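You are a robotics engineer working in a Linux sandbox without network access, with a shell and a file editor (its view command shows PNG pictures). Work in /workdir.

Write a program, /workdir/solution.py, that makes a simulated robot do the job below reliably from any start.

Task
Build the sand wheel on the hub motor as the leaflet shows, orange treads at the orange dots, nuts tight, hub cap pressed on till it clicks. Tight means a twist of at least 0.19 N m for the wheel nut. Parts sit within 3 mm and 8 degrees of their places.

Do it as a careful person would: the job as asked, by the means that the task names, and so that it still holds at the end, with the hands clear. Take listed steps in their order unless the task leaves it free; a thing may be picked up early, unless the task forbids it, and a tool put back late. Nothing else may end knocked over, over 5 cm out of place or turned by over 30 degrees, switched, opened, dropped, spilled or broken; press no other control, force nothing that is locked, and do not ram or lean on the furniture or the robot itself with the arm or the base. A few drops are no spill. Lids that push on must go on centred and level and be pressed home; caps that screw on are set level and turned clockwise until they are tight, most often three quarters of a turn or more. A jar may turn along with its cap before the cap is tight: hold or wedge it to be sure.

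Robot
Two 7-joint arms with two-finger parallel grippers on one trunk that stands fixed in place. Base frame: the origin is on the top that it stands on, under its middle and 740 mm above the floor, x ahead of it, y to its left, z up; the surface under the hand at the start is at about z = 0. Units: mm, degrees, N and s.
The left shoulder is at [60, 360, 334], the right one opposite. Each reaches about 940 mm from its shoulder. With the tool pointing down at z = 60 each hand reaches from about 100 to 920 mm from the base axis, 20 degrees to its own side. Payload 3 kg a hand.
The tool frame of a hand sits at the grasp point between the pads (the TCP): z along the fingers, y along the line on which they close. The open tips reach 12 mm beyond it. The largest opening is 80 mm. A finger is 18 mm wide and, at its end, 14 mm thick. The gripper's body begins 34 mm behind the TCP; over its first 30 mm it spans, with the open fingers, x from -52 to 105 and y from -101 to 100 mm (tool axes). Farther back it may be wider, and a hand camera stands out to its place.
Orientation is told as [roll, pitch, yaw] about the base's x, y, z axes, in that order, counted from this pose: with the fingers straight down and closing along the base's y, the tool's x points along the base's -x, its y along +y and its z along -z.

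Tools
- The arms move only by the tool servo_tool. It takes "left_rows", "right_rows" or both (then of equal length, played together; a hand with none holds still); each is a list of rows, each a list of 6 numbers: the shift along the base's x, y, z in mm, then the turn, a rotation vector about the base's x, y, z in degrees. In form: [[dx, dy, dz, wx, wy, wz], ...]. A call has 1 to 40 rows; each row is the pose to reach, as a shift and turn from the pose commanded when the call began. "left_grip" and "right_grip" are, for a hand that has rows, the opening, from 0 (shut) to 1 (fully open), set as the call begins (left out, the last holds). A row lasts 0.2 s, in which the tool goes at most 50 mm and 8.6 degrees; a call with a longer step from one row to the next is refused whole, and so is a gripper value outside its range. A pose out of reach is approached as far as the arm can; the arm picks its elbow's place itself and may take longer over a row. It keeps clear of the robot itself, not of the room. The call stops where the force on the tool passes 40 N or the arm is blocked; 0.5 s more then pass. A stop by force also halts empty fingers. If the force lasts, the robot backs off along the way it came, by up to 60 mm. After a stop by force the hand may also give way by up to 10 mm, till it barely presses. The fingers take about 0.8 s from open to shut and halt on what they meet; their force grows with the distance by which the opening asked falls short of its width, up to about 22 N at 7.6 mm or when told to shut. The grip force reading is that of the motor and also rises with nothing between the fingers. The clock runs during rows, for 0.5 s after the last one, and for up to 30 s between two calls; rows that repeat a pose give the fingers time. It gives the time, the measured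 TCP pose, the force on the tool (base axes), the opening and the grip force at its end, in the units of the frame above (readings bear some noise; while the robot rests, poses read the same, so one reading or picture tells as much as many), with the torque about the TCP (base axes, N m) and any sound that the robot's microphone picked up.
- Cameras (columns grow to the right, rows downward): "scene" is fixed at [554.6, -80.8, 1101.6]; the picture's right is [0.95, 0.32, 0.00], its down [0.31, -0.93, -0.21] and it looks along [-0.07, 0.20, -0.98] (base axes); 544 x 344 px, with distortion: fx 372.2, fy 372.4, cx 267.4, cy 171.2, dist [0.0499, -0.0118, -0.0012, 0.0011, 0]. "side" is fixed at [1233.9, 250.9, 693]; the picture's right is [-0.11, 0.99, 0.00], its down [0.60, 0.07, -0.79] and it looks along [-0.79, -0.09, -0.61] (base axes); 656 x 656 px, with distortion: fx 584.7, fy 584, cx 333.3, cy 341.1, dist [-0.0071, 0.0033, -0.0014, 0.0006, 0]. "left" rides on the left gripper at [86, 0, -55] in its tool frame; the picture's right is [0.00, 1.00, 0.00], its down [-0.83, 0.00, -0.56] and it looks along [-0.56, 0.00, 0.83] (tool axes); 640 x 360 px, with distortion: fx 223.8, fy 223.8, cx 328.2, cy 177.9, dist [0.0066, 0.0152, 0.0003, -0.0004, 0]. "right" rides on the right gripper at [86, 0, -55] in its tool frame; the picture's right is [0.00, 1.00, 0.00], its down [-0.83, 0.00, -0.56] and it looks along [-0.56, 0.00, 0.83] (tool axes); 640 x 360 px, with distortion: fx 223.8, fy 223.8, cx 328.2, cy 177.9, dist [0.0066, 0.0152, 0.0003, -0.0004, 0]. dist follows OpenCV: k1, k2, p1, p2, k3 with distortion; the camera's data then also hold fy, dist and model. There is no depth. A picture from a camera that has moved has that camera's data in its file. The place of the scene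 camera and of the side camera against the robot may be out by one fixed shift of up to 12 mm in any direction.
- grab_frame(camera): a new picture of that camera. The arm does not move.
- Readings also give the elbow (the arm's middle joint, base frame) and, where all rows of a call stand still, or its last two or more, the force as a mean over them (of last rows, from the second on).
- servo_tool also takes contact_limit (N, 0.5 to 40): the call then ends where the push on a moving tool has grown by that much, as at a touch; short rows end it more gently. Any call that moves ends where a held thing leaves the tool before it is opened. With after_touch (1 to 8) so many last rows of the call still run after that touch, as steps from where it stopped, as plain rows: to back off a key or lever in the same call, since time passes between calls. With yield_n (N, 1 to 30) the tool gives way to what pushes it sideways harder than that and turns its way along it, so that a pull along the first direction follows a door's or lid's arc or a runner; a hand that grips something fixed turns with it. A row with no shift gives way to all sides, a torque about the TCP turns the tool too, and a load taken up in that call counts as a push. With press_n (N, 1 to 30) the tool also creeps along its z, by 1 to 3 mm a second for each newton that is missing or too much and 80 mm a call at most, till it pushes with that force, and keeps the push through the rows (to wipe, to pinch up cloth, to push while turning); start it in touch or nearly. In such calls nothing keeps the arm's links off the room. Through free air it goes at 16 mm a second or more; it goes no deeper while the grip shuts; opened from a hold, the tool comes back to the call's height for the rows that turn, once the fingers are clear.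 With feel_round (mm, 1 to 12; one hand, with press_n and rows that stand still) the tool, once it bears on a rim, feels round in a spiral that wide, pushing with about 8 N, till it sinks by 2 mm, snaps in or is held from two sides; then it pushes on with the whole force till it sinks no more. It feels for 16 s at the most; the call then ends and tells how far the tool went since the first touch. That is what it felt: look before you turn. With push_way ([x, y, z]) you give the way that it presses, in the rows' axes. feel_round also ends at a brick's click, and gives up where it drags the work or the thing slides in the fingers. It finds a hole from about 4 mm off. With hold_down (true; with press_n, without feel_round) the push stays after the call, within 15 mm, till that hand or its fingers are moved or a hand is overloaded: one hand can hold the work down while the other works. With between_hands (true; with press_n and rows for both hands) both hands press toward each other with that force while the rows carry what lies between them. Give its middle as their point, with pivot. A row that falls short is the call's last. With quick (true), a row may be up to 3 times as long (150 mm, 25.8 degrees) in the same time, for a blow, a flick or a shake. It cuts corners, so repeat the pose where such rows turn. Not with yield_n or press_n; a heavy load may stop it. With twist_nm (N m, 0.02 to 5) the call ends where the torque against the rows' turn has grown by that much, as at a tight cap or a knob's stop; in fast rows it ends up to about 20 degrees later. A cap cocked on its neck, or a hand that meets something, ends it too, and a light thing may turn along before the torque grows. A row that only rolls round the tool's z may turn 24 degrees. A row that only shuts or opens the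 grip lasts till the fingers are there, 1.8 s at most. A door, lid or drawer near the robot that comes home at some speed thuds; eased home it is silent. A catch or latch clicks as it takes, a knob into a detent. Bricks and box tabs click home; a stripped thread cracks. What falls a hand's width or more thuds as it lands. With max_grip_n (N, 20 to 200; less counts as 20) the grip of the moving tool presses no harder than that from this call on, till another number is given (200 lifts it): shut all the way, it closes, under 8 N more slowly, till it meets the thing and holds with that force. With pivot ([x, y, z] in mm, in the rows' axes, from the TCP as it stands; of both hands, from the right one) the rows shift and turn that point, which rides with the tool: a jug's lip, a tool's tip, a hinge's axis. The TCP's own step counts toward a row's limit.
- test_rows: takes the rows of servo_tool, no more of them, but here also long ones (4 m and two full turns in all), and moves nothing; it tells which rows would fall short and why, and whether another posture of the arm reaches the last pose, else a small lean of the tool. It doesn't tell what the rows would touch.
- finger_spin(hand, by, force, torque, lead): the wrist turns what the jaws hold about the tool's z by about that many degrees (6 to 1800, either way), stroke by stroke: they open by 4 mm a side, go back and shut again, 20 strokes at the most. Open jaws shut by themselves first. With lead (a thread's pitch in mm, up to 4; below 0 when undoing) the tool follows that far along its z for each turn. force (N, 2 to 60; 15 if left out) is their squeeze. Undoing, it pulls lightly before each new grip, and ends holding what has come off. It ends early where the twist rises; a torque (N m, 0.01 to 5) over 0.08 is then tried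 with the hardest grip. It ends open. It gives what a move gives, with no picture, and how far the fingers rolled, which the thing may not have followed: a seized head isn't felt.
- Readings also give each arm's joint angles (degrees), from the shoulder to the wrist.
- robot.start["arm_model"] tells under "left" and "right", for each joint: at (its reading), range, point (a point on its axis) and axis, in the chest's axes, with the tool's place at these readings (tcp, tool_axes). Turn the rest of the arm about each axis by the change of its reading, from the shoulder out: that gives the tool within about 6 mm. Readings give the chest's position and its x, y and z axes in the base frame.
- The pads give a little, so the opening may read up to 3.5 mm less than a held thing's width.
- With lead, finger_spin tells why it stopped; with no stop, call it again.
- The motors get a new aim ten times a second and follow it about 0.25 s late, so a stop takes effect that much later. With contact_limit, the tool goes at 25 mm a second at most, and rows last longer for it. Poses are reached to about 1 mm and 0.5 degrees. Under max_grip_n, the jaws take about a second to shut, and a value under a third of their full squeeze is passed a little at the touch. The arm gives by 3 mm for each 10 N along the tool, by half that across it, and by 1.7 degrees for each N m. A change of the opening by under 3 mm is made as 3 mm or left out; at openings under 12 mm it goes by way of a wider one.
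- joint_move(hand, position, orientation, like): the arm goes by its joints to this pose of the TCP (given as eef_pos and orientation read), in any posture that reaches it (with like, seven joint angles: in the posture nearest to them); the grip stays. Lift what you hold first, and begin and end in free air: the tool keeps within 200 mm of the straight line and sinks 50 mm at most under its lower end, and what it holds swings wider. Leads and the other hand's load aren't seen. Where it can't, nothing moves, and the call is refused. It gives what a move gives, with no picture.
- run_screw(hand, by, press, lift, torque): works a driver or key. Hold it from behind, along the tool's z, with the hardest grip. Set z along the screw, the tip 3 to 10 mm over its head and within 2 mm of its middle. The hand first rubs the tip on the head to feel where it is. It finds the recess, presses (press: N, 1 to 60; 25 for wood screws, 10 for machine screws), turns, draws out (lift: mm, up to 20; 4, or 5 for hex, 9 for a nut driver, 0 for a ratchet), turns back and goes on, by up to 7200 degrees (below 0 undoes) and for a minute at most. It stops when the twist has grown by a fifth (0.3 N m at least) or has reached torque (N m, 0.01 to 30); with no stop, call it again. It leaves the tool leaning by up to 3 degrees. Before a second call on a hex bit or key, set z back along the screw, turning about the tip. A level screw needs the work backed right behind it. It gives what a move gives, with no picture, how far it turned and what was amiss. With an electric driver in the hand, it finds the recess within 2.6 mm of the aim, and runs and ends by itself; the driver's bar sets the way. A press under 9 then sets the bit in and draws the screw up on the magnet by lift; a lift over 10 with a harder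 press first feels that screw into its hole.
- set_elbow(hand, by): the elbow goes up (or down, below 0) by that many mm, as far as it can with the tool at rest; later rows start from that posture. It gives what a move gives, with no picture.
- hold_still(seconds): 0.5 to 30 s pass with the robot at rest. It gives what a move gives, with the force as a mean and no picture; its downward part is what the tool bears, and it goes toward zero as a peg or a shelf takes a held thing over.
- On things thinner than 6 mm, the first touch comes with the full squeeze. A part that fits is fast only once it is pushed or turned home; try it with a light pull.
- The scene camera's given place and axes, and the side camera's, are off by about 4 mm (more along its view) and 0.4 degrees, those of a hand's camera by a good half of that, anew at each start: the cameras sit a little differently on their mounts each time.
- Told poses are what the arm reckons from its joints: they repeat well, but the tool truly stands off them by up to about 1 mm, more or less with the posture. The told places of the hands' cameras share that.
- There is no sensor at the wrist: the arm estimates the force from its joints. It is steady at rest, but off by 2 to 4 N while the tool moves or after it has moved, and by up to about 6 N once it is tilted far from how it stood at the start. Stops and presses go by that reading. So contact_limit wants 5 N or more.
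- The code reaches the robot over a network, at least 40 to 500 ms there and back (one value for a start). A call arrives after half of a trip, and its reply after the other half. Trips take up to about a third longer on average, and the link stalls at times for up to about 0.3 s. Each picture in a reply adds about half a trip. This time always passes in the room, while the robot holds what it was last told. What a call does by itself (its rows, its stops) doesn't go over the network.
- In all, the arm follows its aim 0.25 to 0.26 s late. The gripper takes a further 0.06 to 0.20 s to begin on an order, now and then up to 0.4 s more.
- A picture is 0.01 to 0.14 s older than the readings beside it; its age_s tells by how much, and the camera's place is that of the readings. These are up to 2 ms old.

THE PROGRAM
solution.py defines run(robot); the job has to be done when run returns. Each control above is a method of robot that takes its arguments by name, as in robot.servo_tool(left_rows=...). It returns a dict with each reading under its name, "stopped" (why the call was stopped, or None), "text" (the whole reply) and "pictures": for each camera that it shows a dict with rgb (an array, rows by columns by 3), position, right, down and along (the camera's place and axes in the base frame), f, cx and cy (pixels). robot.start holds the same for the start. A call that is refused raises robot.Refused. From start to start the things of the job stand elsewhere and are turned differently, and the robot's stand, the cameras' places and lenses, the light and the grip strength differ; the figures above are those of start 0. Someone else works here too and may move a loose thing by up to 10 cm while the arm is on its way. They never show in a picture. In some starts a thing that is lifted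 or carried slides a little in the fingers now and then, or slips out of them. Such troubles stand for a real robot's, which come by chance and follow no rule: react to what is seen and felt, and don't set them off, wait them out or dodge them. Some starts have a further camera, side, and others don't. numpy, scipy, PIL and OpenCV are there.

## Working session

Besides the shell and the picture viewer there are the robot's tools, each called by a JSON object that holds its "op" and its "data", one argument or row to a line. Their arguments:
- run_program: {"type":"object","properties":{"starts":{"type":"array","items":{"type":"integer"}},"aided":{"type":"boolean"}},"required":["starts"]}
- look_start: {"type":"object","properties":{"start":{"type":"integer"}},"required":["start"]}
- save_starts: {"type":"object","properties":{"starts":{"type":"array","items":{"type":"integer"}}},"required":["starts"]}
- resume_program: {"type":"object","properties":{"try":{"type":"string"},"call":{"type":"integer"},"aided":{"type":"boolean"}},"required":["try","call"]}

Start 0 reads:
t: 0.0
left_eef_pos: [538.2, 297.0, 296.9]
left_orientation: [0.0, 0.0, 0.1]
left_ft_force: [0.0, 0.0, 0.0]
left_moment: [0.0, 0.0, 0.0]
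left_finger_gap: 80.0
left_finger_force: 0.1
left_joint angles: [5.0, -8.7, 2.5, 134.0, 0.5, 54.7, 7.2]
left_elbow: [93.0, 353.9, 658.7]
right_eef_pos: [554.7, -73.9, 340.0]
right_orientation: [-0.1, 0.0, 0.1]
right_ft_force: [0.1, 0.2, 0.2]
right_moment: [-0.02, 0.01, 0.0]
right_finger_gap: 80.0
right_finger_force: 0.0
right_joint angles: [25.6, 3.7, 4.5, 112.7, -0.4, 63.7, 30.2]
right_elbow: [150.0, -310.0, 644.0]
chest position: [-0.0, 0.0, 334.0]
chest axes: [[1.0, 0.0004, 0.0], [-0.0004, 1.0, 0.0], [0.0, 0.0, 1.0]]
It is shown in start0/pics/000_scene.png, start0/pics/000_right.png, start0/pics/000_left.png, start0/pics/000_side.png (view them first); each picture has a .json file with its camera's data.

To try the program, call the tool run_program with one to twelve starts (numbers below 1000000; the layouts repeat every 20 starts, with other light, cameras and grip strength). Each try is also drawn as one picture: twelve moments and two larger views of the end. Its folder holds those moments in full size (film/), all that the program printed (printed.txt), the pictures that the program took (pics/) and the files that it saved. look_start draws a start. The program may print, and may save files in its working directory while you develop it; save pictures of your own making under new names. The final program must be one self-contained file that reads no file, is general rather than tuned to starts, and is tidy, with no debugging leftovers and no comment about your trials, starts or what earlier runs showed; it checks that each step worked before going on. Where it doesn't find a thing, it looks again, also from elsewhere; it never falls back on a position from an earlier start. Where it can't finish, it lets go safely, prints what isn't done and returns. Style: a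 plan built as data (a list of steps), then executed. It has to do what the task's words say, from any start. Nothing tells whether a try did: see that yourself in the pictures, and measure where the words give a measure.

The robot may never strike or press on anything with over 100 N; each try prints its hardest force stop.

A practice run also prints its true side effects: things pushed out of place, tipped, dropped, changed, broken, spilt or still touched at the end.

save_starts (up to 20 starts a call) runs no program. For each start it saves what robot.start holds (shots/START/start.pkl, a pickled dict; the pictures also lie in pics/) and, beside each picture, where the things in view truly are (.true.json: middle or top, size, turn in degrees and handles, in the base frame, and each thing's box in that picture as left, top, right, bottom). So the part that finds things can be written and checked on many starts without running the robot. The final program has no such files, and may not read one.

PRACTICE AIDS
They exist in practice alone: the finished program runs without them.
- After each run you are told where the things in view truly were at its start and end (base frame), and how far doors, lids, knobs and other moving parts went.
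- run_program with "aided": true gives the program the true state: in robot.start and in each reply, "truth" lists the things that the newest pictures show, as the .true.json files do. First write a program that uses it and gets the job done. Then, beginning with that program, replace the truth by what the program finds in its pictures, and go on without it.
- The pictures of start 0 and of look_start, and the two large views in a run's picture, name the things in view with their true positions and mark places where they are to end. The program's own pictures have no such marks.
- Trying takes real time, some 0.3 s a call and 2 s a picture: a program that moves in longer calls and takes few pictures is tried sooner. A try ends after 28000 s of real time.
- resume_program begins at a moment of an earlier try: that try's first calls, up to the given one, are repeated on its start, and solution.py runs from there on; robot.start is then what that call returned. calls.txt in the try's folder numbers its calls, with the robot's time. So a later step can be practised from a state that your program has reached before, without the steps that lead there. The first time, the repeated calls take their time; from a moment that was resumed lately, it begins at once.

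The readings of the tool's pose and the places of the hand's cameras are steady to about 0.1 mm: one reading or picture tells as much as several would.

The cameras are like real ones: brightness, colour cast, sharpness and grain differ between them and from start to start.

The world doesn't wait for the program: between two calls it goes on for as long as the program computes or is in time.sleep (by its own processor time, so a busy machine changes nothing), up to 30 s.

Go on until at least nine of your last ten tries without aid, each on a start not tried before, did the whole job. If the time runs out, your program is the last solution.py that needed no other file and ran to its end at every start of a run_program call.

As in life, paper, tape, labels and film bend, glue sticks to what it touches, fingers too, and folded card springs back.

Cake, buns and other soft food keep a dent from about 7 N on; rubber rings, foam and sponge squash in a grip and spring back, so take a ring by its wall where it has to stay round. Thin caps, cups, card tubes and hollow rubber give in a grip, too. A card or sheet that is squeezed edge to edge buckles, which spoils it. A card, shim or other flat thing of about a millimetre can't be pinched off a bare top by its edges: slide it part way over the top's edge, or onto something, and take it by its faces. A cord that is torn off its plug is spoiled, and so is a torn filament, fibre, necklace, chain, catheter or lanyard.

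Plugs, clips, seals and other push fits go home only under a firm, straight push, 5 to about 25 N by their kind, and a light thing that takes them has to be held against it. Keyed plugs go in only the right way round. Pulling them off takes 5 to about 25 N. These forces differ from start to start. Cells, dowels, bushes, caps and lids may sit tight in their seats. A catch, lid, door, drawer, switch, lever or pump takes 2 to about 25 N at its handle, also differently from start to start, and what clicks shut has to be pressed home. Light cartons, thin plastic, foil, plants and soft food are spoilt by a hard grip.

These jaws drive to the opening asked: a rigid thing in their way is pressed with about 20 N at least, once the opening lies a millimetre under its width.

```bash
cd /workdir; ls -laR . | head -60; cat start0/pics/*.json; nproc; free -g; python3 -c "import cv2, scipy, numpy; print(cv2.__version__, scipy.__version__, numpy.__version__)"
```

```text
.:
total 16
drwxr-xr-x  4 agent agent 4096 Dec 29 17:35 .
drwxr-xr-x 22 root  root  4096 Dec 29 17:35 ..
drwxr-xr-x  2 agent agent 4096 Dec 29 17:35 pics
drwxr-xr-x  3 agent agent 4096 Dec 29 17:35 start0

./pics:
total 8
drwxr-xr-x 2 agent agent 4096 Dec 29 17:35 .
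drwxr-xr-x 4 agent agent 4096 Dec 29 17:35 ..

./start0:
total 12
drwxr-xr-x 3 agent agent 4096 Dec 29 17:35 .
drwxr-xr-x 4 agent agent 4096 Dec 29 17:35 ..
drwxr-xr-x 2 agent agent 4096 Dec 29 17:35 pics

./start0/pics:
total 1572
drwxr-xr-x 2 agent agent   4096 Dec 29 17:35 .
drwxr-xr-x 3 agent agent   4096 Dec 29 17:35 ..
-rw-r--r-- 1 agent agent    269 Jan  1  1970 000_left.json
-rw-r--r-- 1 agent agent 356462 Jan  1  1970 000_left.png
-rw-r--r-- 1 agent agent    270 Jan  1  1970 000_right.json
-rw-r--r-- 1 agent agent 352921 Jan  1  1970 000_right.png
-rw-r--r-- 1 agent agent    273 Jan  1  1970 000_scene.json
-rw-r--r-- 1 agent agent 269962 Jan  1  1970 000_scene.png
-rw-r--r-- 1 agent agent    275 Jan  1  1970 000_side.json
-rw-r--r-- 1 agent agent 597029 Jan  1  1970 000_side.png
{"position": [453.0, 296.4, 351.2], "right": [-0.0004, 1.0, 0.0012], "down": [0.8272, -0.0003, 0.562], "along": [0.562, 0.0013, -0.8272], "f": 223.8, "cx": 328.2, "cy": 177.9, "fy": 223.8, "dist": [0.0066, 0.0152, 0.0003, -0.0004, 0], "model": "radial", "age_s": 0.038}{"position": [468.9, -73.6, 395.0], "right": [-0.0014, 1.0, 0.0005], "down": [0.8273, 0.0008, 0.5617], "along": [0.5617, 0.0011, -0.8273], "f": 223.8, "cx": 328.2, "cy": 177.9, "fy": 223.8, "dist": [0.0066, 0.0152, 0.0003, -0.0004, 0], "model": "radial", "age_s": 0.015}{"position": [554.6, -80.8, 1101.6], "right": [0.9487, 0.3162, 0.0], "down": [0.3089, -0.9269, -0.2132], "along": [-0.0674, 0.2023, -0.977], "f": 372.2, "cx": 267.4, "cy": 171.2, "fy": 372.4, "dist": [0.0499, -0.0118, -0.0012, 0.0011, 0], "model": "radial", "age_s": 0.021}{"position": [1233.9, 250.9, 693.0], "right": [-0.1112, 0.9938, 0.0], "down": [0.6045, 0.0677, -0.7937], "along": [-0.7888, -0.0883, -0.6083], "f": 584.7, "cx": 333.3, "cy": 341.1, "fy": 584.0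, "dist": [-0.0071, 0.0033, -0.0014, 0.0006, 0], "model": "radial", "age_s": 0.038}2
               total        used        free      shared  buff/cache   available
Mem:               3           0           3           0           0           3
Swap:              0           0           0
4.12.0 1.16.1 2.3.5
```

View /workdir/start0/pics/000_scene.png

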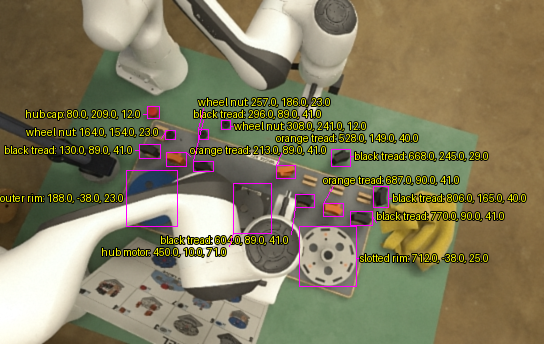

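View /workdir/start0/pics/000_right.png

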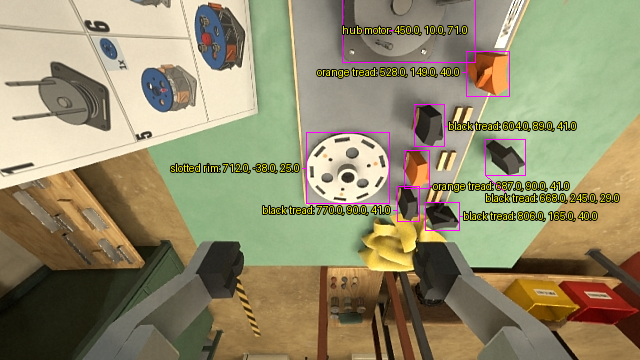

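View /workdir/start0/pics/000_left.png

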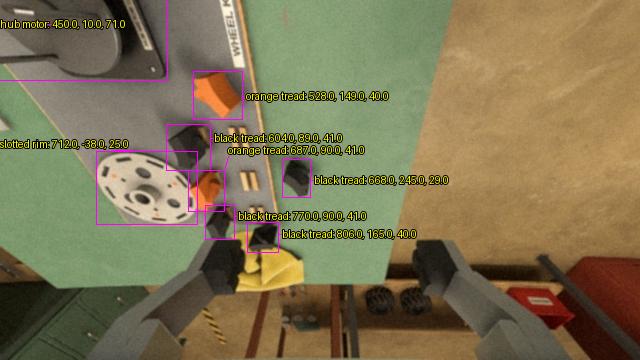

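View /workdir/start0/pics/000_side.png

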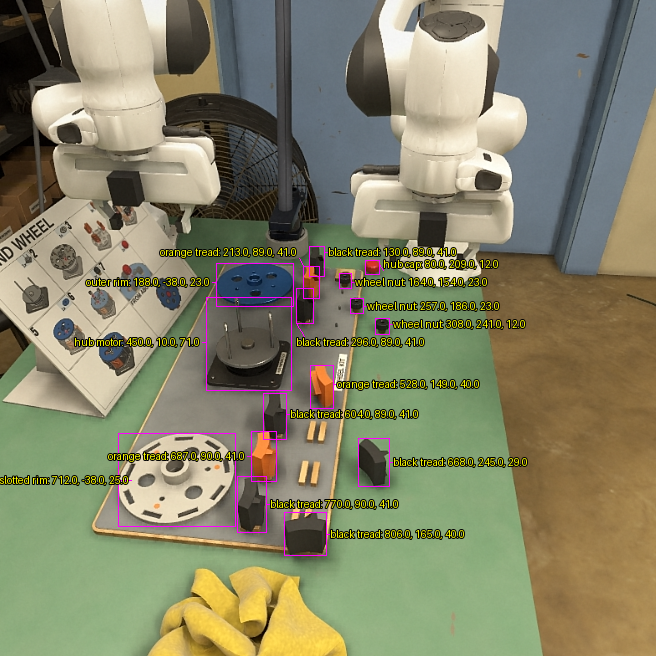

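{"op": "save_starts", "data": {
  "starts": [0,1,2,3,4,5,6,7,8,9,10,11,12,13,14,15,16,17,18,19]
}}

```text
shots/0: start.pkl, pics/000_scene.true.json, pics/000_right.true.json, pics/000_left.true.json, pics/000_side.true.json
shots/1: start.pkl, pics/000_scene.true.json, pics/000_right.true.json, pics/000_left.true.json, pics/000_side.true.json
shots/2: start.pkl, pics/000_scene.true.json, pics/000_right.true.json, pics/000_left.true.json, pics/000_side.true.json
shots/3: start.pkl, pics/000_scene.true.json, pics/000_right.true.json, pics/000_left.true.json, pics/000_side.true.json
shots/4: start.pkl, pics/000_scene.true.json, pics/000_right.true.json, pics/000_left.true.json, pics/000_side.true.json
shots/5: start.pkl, pics/000_scene.true.json, pics/000_right.true.json, pics/000_left.true.json, pics/000_side.true.json
shots/6: start.pkl, pics/000_scene.true.json, pics/000_right.true.json, pics/000_left.true.json, pics/000_side.true.json
shots/7: start.pkl, pics/000_scene.true.json, pics/000_right.true.json, pics/000_left.true.json, pics/000_side.true.json
shots/8: start.pkl, pics/000_scene.true.json, pics/000_right.true.json, pics/000_left.true.json, pics/000_side.true.json
shots/9: start.pkl, pics/000_scene.true.json, pics/000_right.true.json, pics/000_left.true.json, pics/000_side.true.json
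shots/10: start.pkl, pics/000_scene.true.json, pics/000_right.true.json, pics/000_left.true.json, pics/000_side.true.json
shots/11: start.pkl, pics/000_scene.true.json, pics/000_right.true.json, pics/000_left.true.json, pics/000_side.true.json
shots/12: start.pkl, pics/000_scene.true.json, pics/000_right.true.json, pics/000_left.true.json, pics/000_side.true.json
shots/13: start.pkl, pics/000_scene.true.json, pics/000_right.true.json, pics/000_left.true.json, pics/000_side.true.json
shots/14: start.pkl, pics/000_scene.true.json, pics/000_right.true.json, pics/000_left.true.json, pics/000_side.true.json
shots/15: start.pkl, pics/000_scene.true.json, pics/000_right.true.json, pics/000_left.true.json, pics/000_side.true.json
shots/16: start.pkl, pics/000_scene.true.json, pics/000_right.true.json, pics/000_left.true.json, pics/000_side.true.json
shots/17: start.pkl, pics/000_scene.true.json, pics/000_right.true.json, pics/000_left.true.json, pics/000_side.true.json
shots/18: start.pkl, pics/000_scene.true.json, pics/000_right.true.json, pics/000_left.true.json, pics/000_side.true.json
shots/19: start.pkl, pics/000_scene.true.json, pics/000_right.true.json, pics/000_left.true.json, pics/000_side.true.json
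```

```bash
cd /workdir; ls shots/0 shots/0/pics; cat shots/0/pics/000_side.true.json; python3 -c "
import pickle
s=pickle.load(open('shots/0/start.pkl','rb'))
for k,v in s.items():
    if k=='pictures':
        for c,p in v.items(): print(c,{a:(b if a!='rgb' else b.shape) for a,b in p.items()})
    else: print(k,':',v)
"
```

```text
shots/0:
pics
start.pkl

shots/0/pics:
000_left.json
000_left.png
000_left.true.json
000_right.json
000_right.png
000_right.true.json
000_scene.json
000_scene.png
000_scene.true.json
000_side.json
000_side.png
000_side.true.json
{"time_s": 0.0, "things": [{"name": "slotted rim", "centre": [712.0, -38.0, 25.0], "size": [164.0, 164.0, 28.0], "yaw": -160.0, "tilt": 0, "foot_top_z": [11.0, 39.0], "box": [118, 433, 235, 526]}, {"name": "orange tread", "centre": [687.0, 90.0, 41.0], "size": [28.0, 52.0, 58.0], "yaw": 90.0, "tilt": 0, "foot_top_z": [13.0, 70.0], "box": [251, 431, 276, 481]}, {"name": "black tread", "centre": [770.0, 90.0, 41.0], "size": [28.0, 52.0, 58.0], "yaw": 90.0, "tilt": 0, "foot_top_z": [13.0, 70.0], "box": [237, 476, 266, 532]}, {"name": "black tread", "centre": [604.0, 89.0, 41.0], "size": [28.0, 52.0, 58.0], "yaw": 90.0, "tilt": 0, "foot_top_z": [13.0, 70.0], "box": [263, 393, 286, 439]}, {"name": "orange tread", "centre": [528.0, 149.0, 40.0], "size": [28.0, 52.0, 58.0], "yaw": -65.0, "tilt": 0, "foot_top_z": [11.0, 69.0], "box": [310, 365, 333, 408]}, {"name": "black tread", "centre": [806.0, 165.0, 40.0], "size": [28.0, 52.0, 58.0], "yaw": -171.0, "tilt": 0, "foot_top_z": [11.0, 69.0], "box": [284, 512, 326, 555]}, {"name": "black tread", "centre": [668.0, 245.0, 29.0], "size": [28.0, 52.0, 58.0], "yaw": 127.0, "tilt": 0, "foot_top_z": [0.0, 58.0], "box": [358, 438, 389, 486]}, {"name": "orange tread", "centre": [213.0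, 89.0, 41.0], "size": [28.0, 52.0, 58.0], "yaw": 90.0, "tilt": 0, "foot_top_z": [13.0, 70.0], "box": [303, 266, 319, 298]}, {"name": "black tread", "centre": [296.0, 89.0, 41.0], "size": [28.0, 52.0, 58.0], "yaw": 90.0, "tilt": 0, "foot_top_z": [13.0, 70.0], "box": [296, 288, 313, 323]}, {"name": "black tread", "centre": [130.0, 89.0, 41.0], "size": [28.0, 52.0, 58.0], "yaw": 90.0, "tilt": 0, "foot_top_z": [13.0, 70.0], "box": [309, 246, 324, 276]}, {"name": "outer rim", "centre": [188.0, -38.0, 23.0], "size": [164.0, 164.0, 23.0], "yaw": 165.0, "tilt": 0, "foot_top_z": [11.0, 34.0], "box": [216, 263, 293, 306]}, {"name": "wheel nut", "centre": [308.0, 241.0, 12.0], "size": [25.0, 25.0, 24.0], "yaw": 136.0, "tilt": 0, "foot_top_z": [0.0, 24.0], "box": [375, 318, 389, 334]}, {"name": "wheel nut", "centre": [257.0, 186.0, 23.0], "size": [25.0, 25.0, 24.0], "yaw": -176.0, "tilt": 0, "foot_top_z": [11.0, 35.0], "box": [350, 298, 363, 313]}, {"name": "wheel nut", "centre": [164.0, 154.0, 23.0], "size": [25.0, 25.0, 24.0], "yaw": -145.0, "tilt": 0, "foot_top_z": [11.0, 35.0], "box": [339, 273, 351, 288]}, {"name": "hub cap", "centre": [80.0, 209.0, 12.0], "size": [33.0, 33.0, 24.0], "yaw": 163.0, "tilt": 0, "foot_top_z": [0.0, 24.0], "box": [365, 260, 379, 274]}, {"name": "hub motor", "centre": [450.0, 10.0, 71.0], "size": [130.0, 130.0, 120.0], "yaw": -180.0, "tilt": 0, "foot_top_z": [11.0, 131.0], "box": [206, 297, 291, 390]}]}stopped : None
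text : t: 0.0
left_eef_pos: [538.2, 297.0, 296.9]
left_orientation: [0.0, 0.0, 0.1]
left_ft_force: [0.0, 0.0, 0.0]
left_moment: [0.0, 0.0, 0.0]
left_finger_gap: 80.0
left_finger_force: 0.1
left_joint angles: [5.0, -8.7, 2.5, 134.0, 0.5, 54.7, 7.2]
left_elbow: [93.0, 353.9, 658.7]
right_eef_pos: [554.7, -73.9, 340.0]
right_orientation: [-0.1, 0.0, 0.1]
right_ft_force: [0.1, 0.2, 0.2]
right_moment: [-0.02, 0.01, 0.0]
right_finger_gap: 80.0
right_finger_force: 0.0
right_joint angles: [25.6, 3.7, 4.5, 112.7, -0.4, 63.7, 30.2]
right_elbow: [150.0, -310.0, 644.0]
chest position: [-0.0, 0.0, 334.0]
chest axes: [[1.0, 0.0004, 0.0], [-0.0004, 1.0, 0.0], [0.0, 0.0, 1.0]]
t : 0.0
left_eef_pos : [538.2, 297.0, 296.9]
left_orientation : [0.0, 0.0, 0.1]
left_ft_force : [0.0, 0.0, 0.0]
left_moment : [0.0, 0.0, 0.0]
left_finger_gap : 80.0
left_finger_force : 0.1
left_joint angles : [5.0, -8.7, 2.5, 134.0, 0.5, 54.7, 7.2]
left_elbow : [93.0, 353.9, 658.7]
right_eef_pos : [554.7, -73.9, 340.0]
right_orientation : [-0.1, 0.0, 0.1]
right_ft_force : [0.1, 0.2, 0.2]
right_moment : [-0.02, 0.01, 0.0]
right_finger_gap : 80.0
right_finger_force : 0.0
right_joint angles : [25.6, 3.7, 4.5, 112.7, -0.4, 63.7, 30.2]
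right_elbow : [150.0, -310.0, 644.0]
chest position : [-0.0, 0.0, 334.0]
chest axes : [[1.0, 0.0004, 0.0], [-0.0004, 1.0, 0.0], [0.0, 0.0, 1.0]]
scene {'position': array([ 554.6,  -80.8, 1101.6]), 'right': array([0.9487, 0.3162, 0.    ]), 'down': array([ 0.3089, -0.9269, -0.2132]), 'along': array([-0.0674,  0.2023, -0.977 ]), 'f': 372.2, 'cx': 267.4, 'cy': 171.2, 'fy': 372.4, 'dist': array([ 0.0499, -0.0118, -0.0012,  0.0011,  0.    ]), 'model': 'radial', 'age_s': 0.021, 'rgb': (344, 544, 3)}
right {'position': array([468.9, -73.6, 395. ]), 'right': array([-1.4e-03,  1.0e+00,  5.0e-04]), 'down': array([8.273e-01, 8.000e-04, 5.617e-01]), 'along': array([ 0.5617,  0.0011, -0.8273]), 'f': 223.8, 'cx': 328.2, 'cy': 177.9, 'fy': 223.8, 'dist': array([ 0.0066,  0.0152,  0.0003, -0.0004,  0.    ]), 'model': 'radial', 'age_s': 0.015, 'rgb': (360, 640, 3)}
left {'position': array([453. , 296.4, 351.2]), 'right': array([-4.0e-04,  1.0e+00,  1.2e-03]), 'down': array([ 8.272e-01, -3.000e-04,  5.620e-01]), 'along': array([ 0.562 ,  0.0013, -0.8272]), 'f': 223.8, 'cx': 328.2, 'cy': 177.9, 'fy': 223.8, 'dist': array([ 0.0066,  0.0152,  0.0003, -0.0004,  0.    ]), 'model': 'radial', 'age_s': 0.038, 'rgb': (360, 640, 3)}
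side {'position': array([1233.9,  250.9,  693. ]), 'right': array([-0.1112,  0.9938,  0.    ]), 'down': array([ 0.6045,  0.0677, -0.7937]), 'along': array([-0.7888, -0.0883, -0.6083]), 'f': 584.7, 'cx': 333.3, 'cy': 341.1, 'fy': 584.0, 'dist': array([-0.0071,  0.0033, -0.0014,  0.0006,  0.    ]), 'model': 'radial', 'age_s': 0.038, 'rgb': (656, 656, 3)}
arm_model : {'left': {'at': [4.97, -8.71, 2.49, 134.04, 0.46, 54.68, 7.23], 'range': [[-164.0, 164.0], [-99.0, 99.0], [-164.0, 164.0], [6.0, 174.0], [-164.0, 164.0], [-33.0, 179.0], [-209.0, 119.0]], 'point': [[60.0, 360.0, 0.0], [60.0, 360.0, 0.0], [12.4, 364.1, 312.4], [93.2, 353.5, 324.9], [451.2, 307.8, 170.0], [451.2, 307.8, 170.0], [538.5, 296.8, 63.0]], 'axis': [[0.0, 0.0, -1.0], [0.0867, 0.9962, 0.0], [0.1508, -0.0131, -0.9885], [0.1294, 0.9916, 0.0066], [-0.8093, 0.1018, 0.5785], [0.1248, 0.9922, 0.0001], [0.0005, -0.0001, 1.0]], 'slides': [False, False, False, False, False, False, False], 'tcp': [538.5, 296.9, -37.0], 'tool_axes': [[-1.0, -0.001, 0.0005], [-0.001, 1.0, 0.0001], [-0.0005, 0.0001, -1.0]]}, 'right': {'at': [25.6, 3.74, 4.52, 112.67, -0.35, 63.67, 30.18], 'range': [[-164.0, 164.0], [-99.0, 99.0], [-164.0, 164.0], [6.0, 174.0], [-164.0, 164.0], [-33.0, 179.0], [-209.0, 119.0]], 'point': [[60.0, -360.0, 0.0], [60.0, -360.0, 0.0], [78.6, -351.1, 315.4], [149.8, -309.8, 310.0], [478.8, -118.4, 213.2], [478.8, -118.4, 213.2], [554.8, -74.2, 106.0]], 'axis': [[0.0, 0.0, 1.0], [-0.4321, 0.9018, 0.0], [0.0589, 0.0282, 0.9979], [-0.5016, 0.8651, 0.0051], [0.7737, 0.4513, -0.4446], [-0.504, 0.8637, -0.0004], [-0.0009, -0.0009, -1.0]], 'slides': [False, False, False, False, False, False, False], 'tcp': [554.7, -74.3, 6.0], 'tool_axes': [[-1.0, -0.0014, 0.0009], [-0.0014, 1.0, -0.0009], [-0.0009, -0.0009, -1.0]]}}
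```

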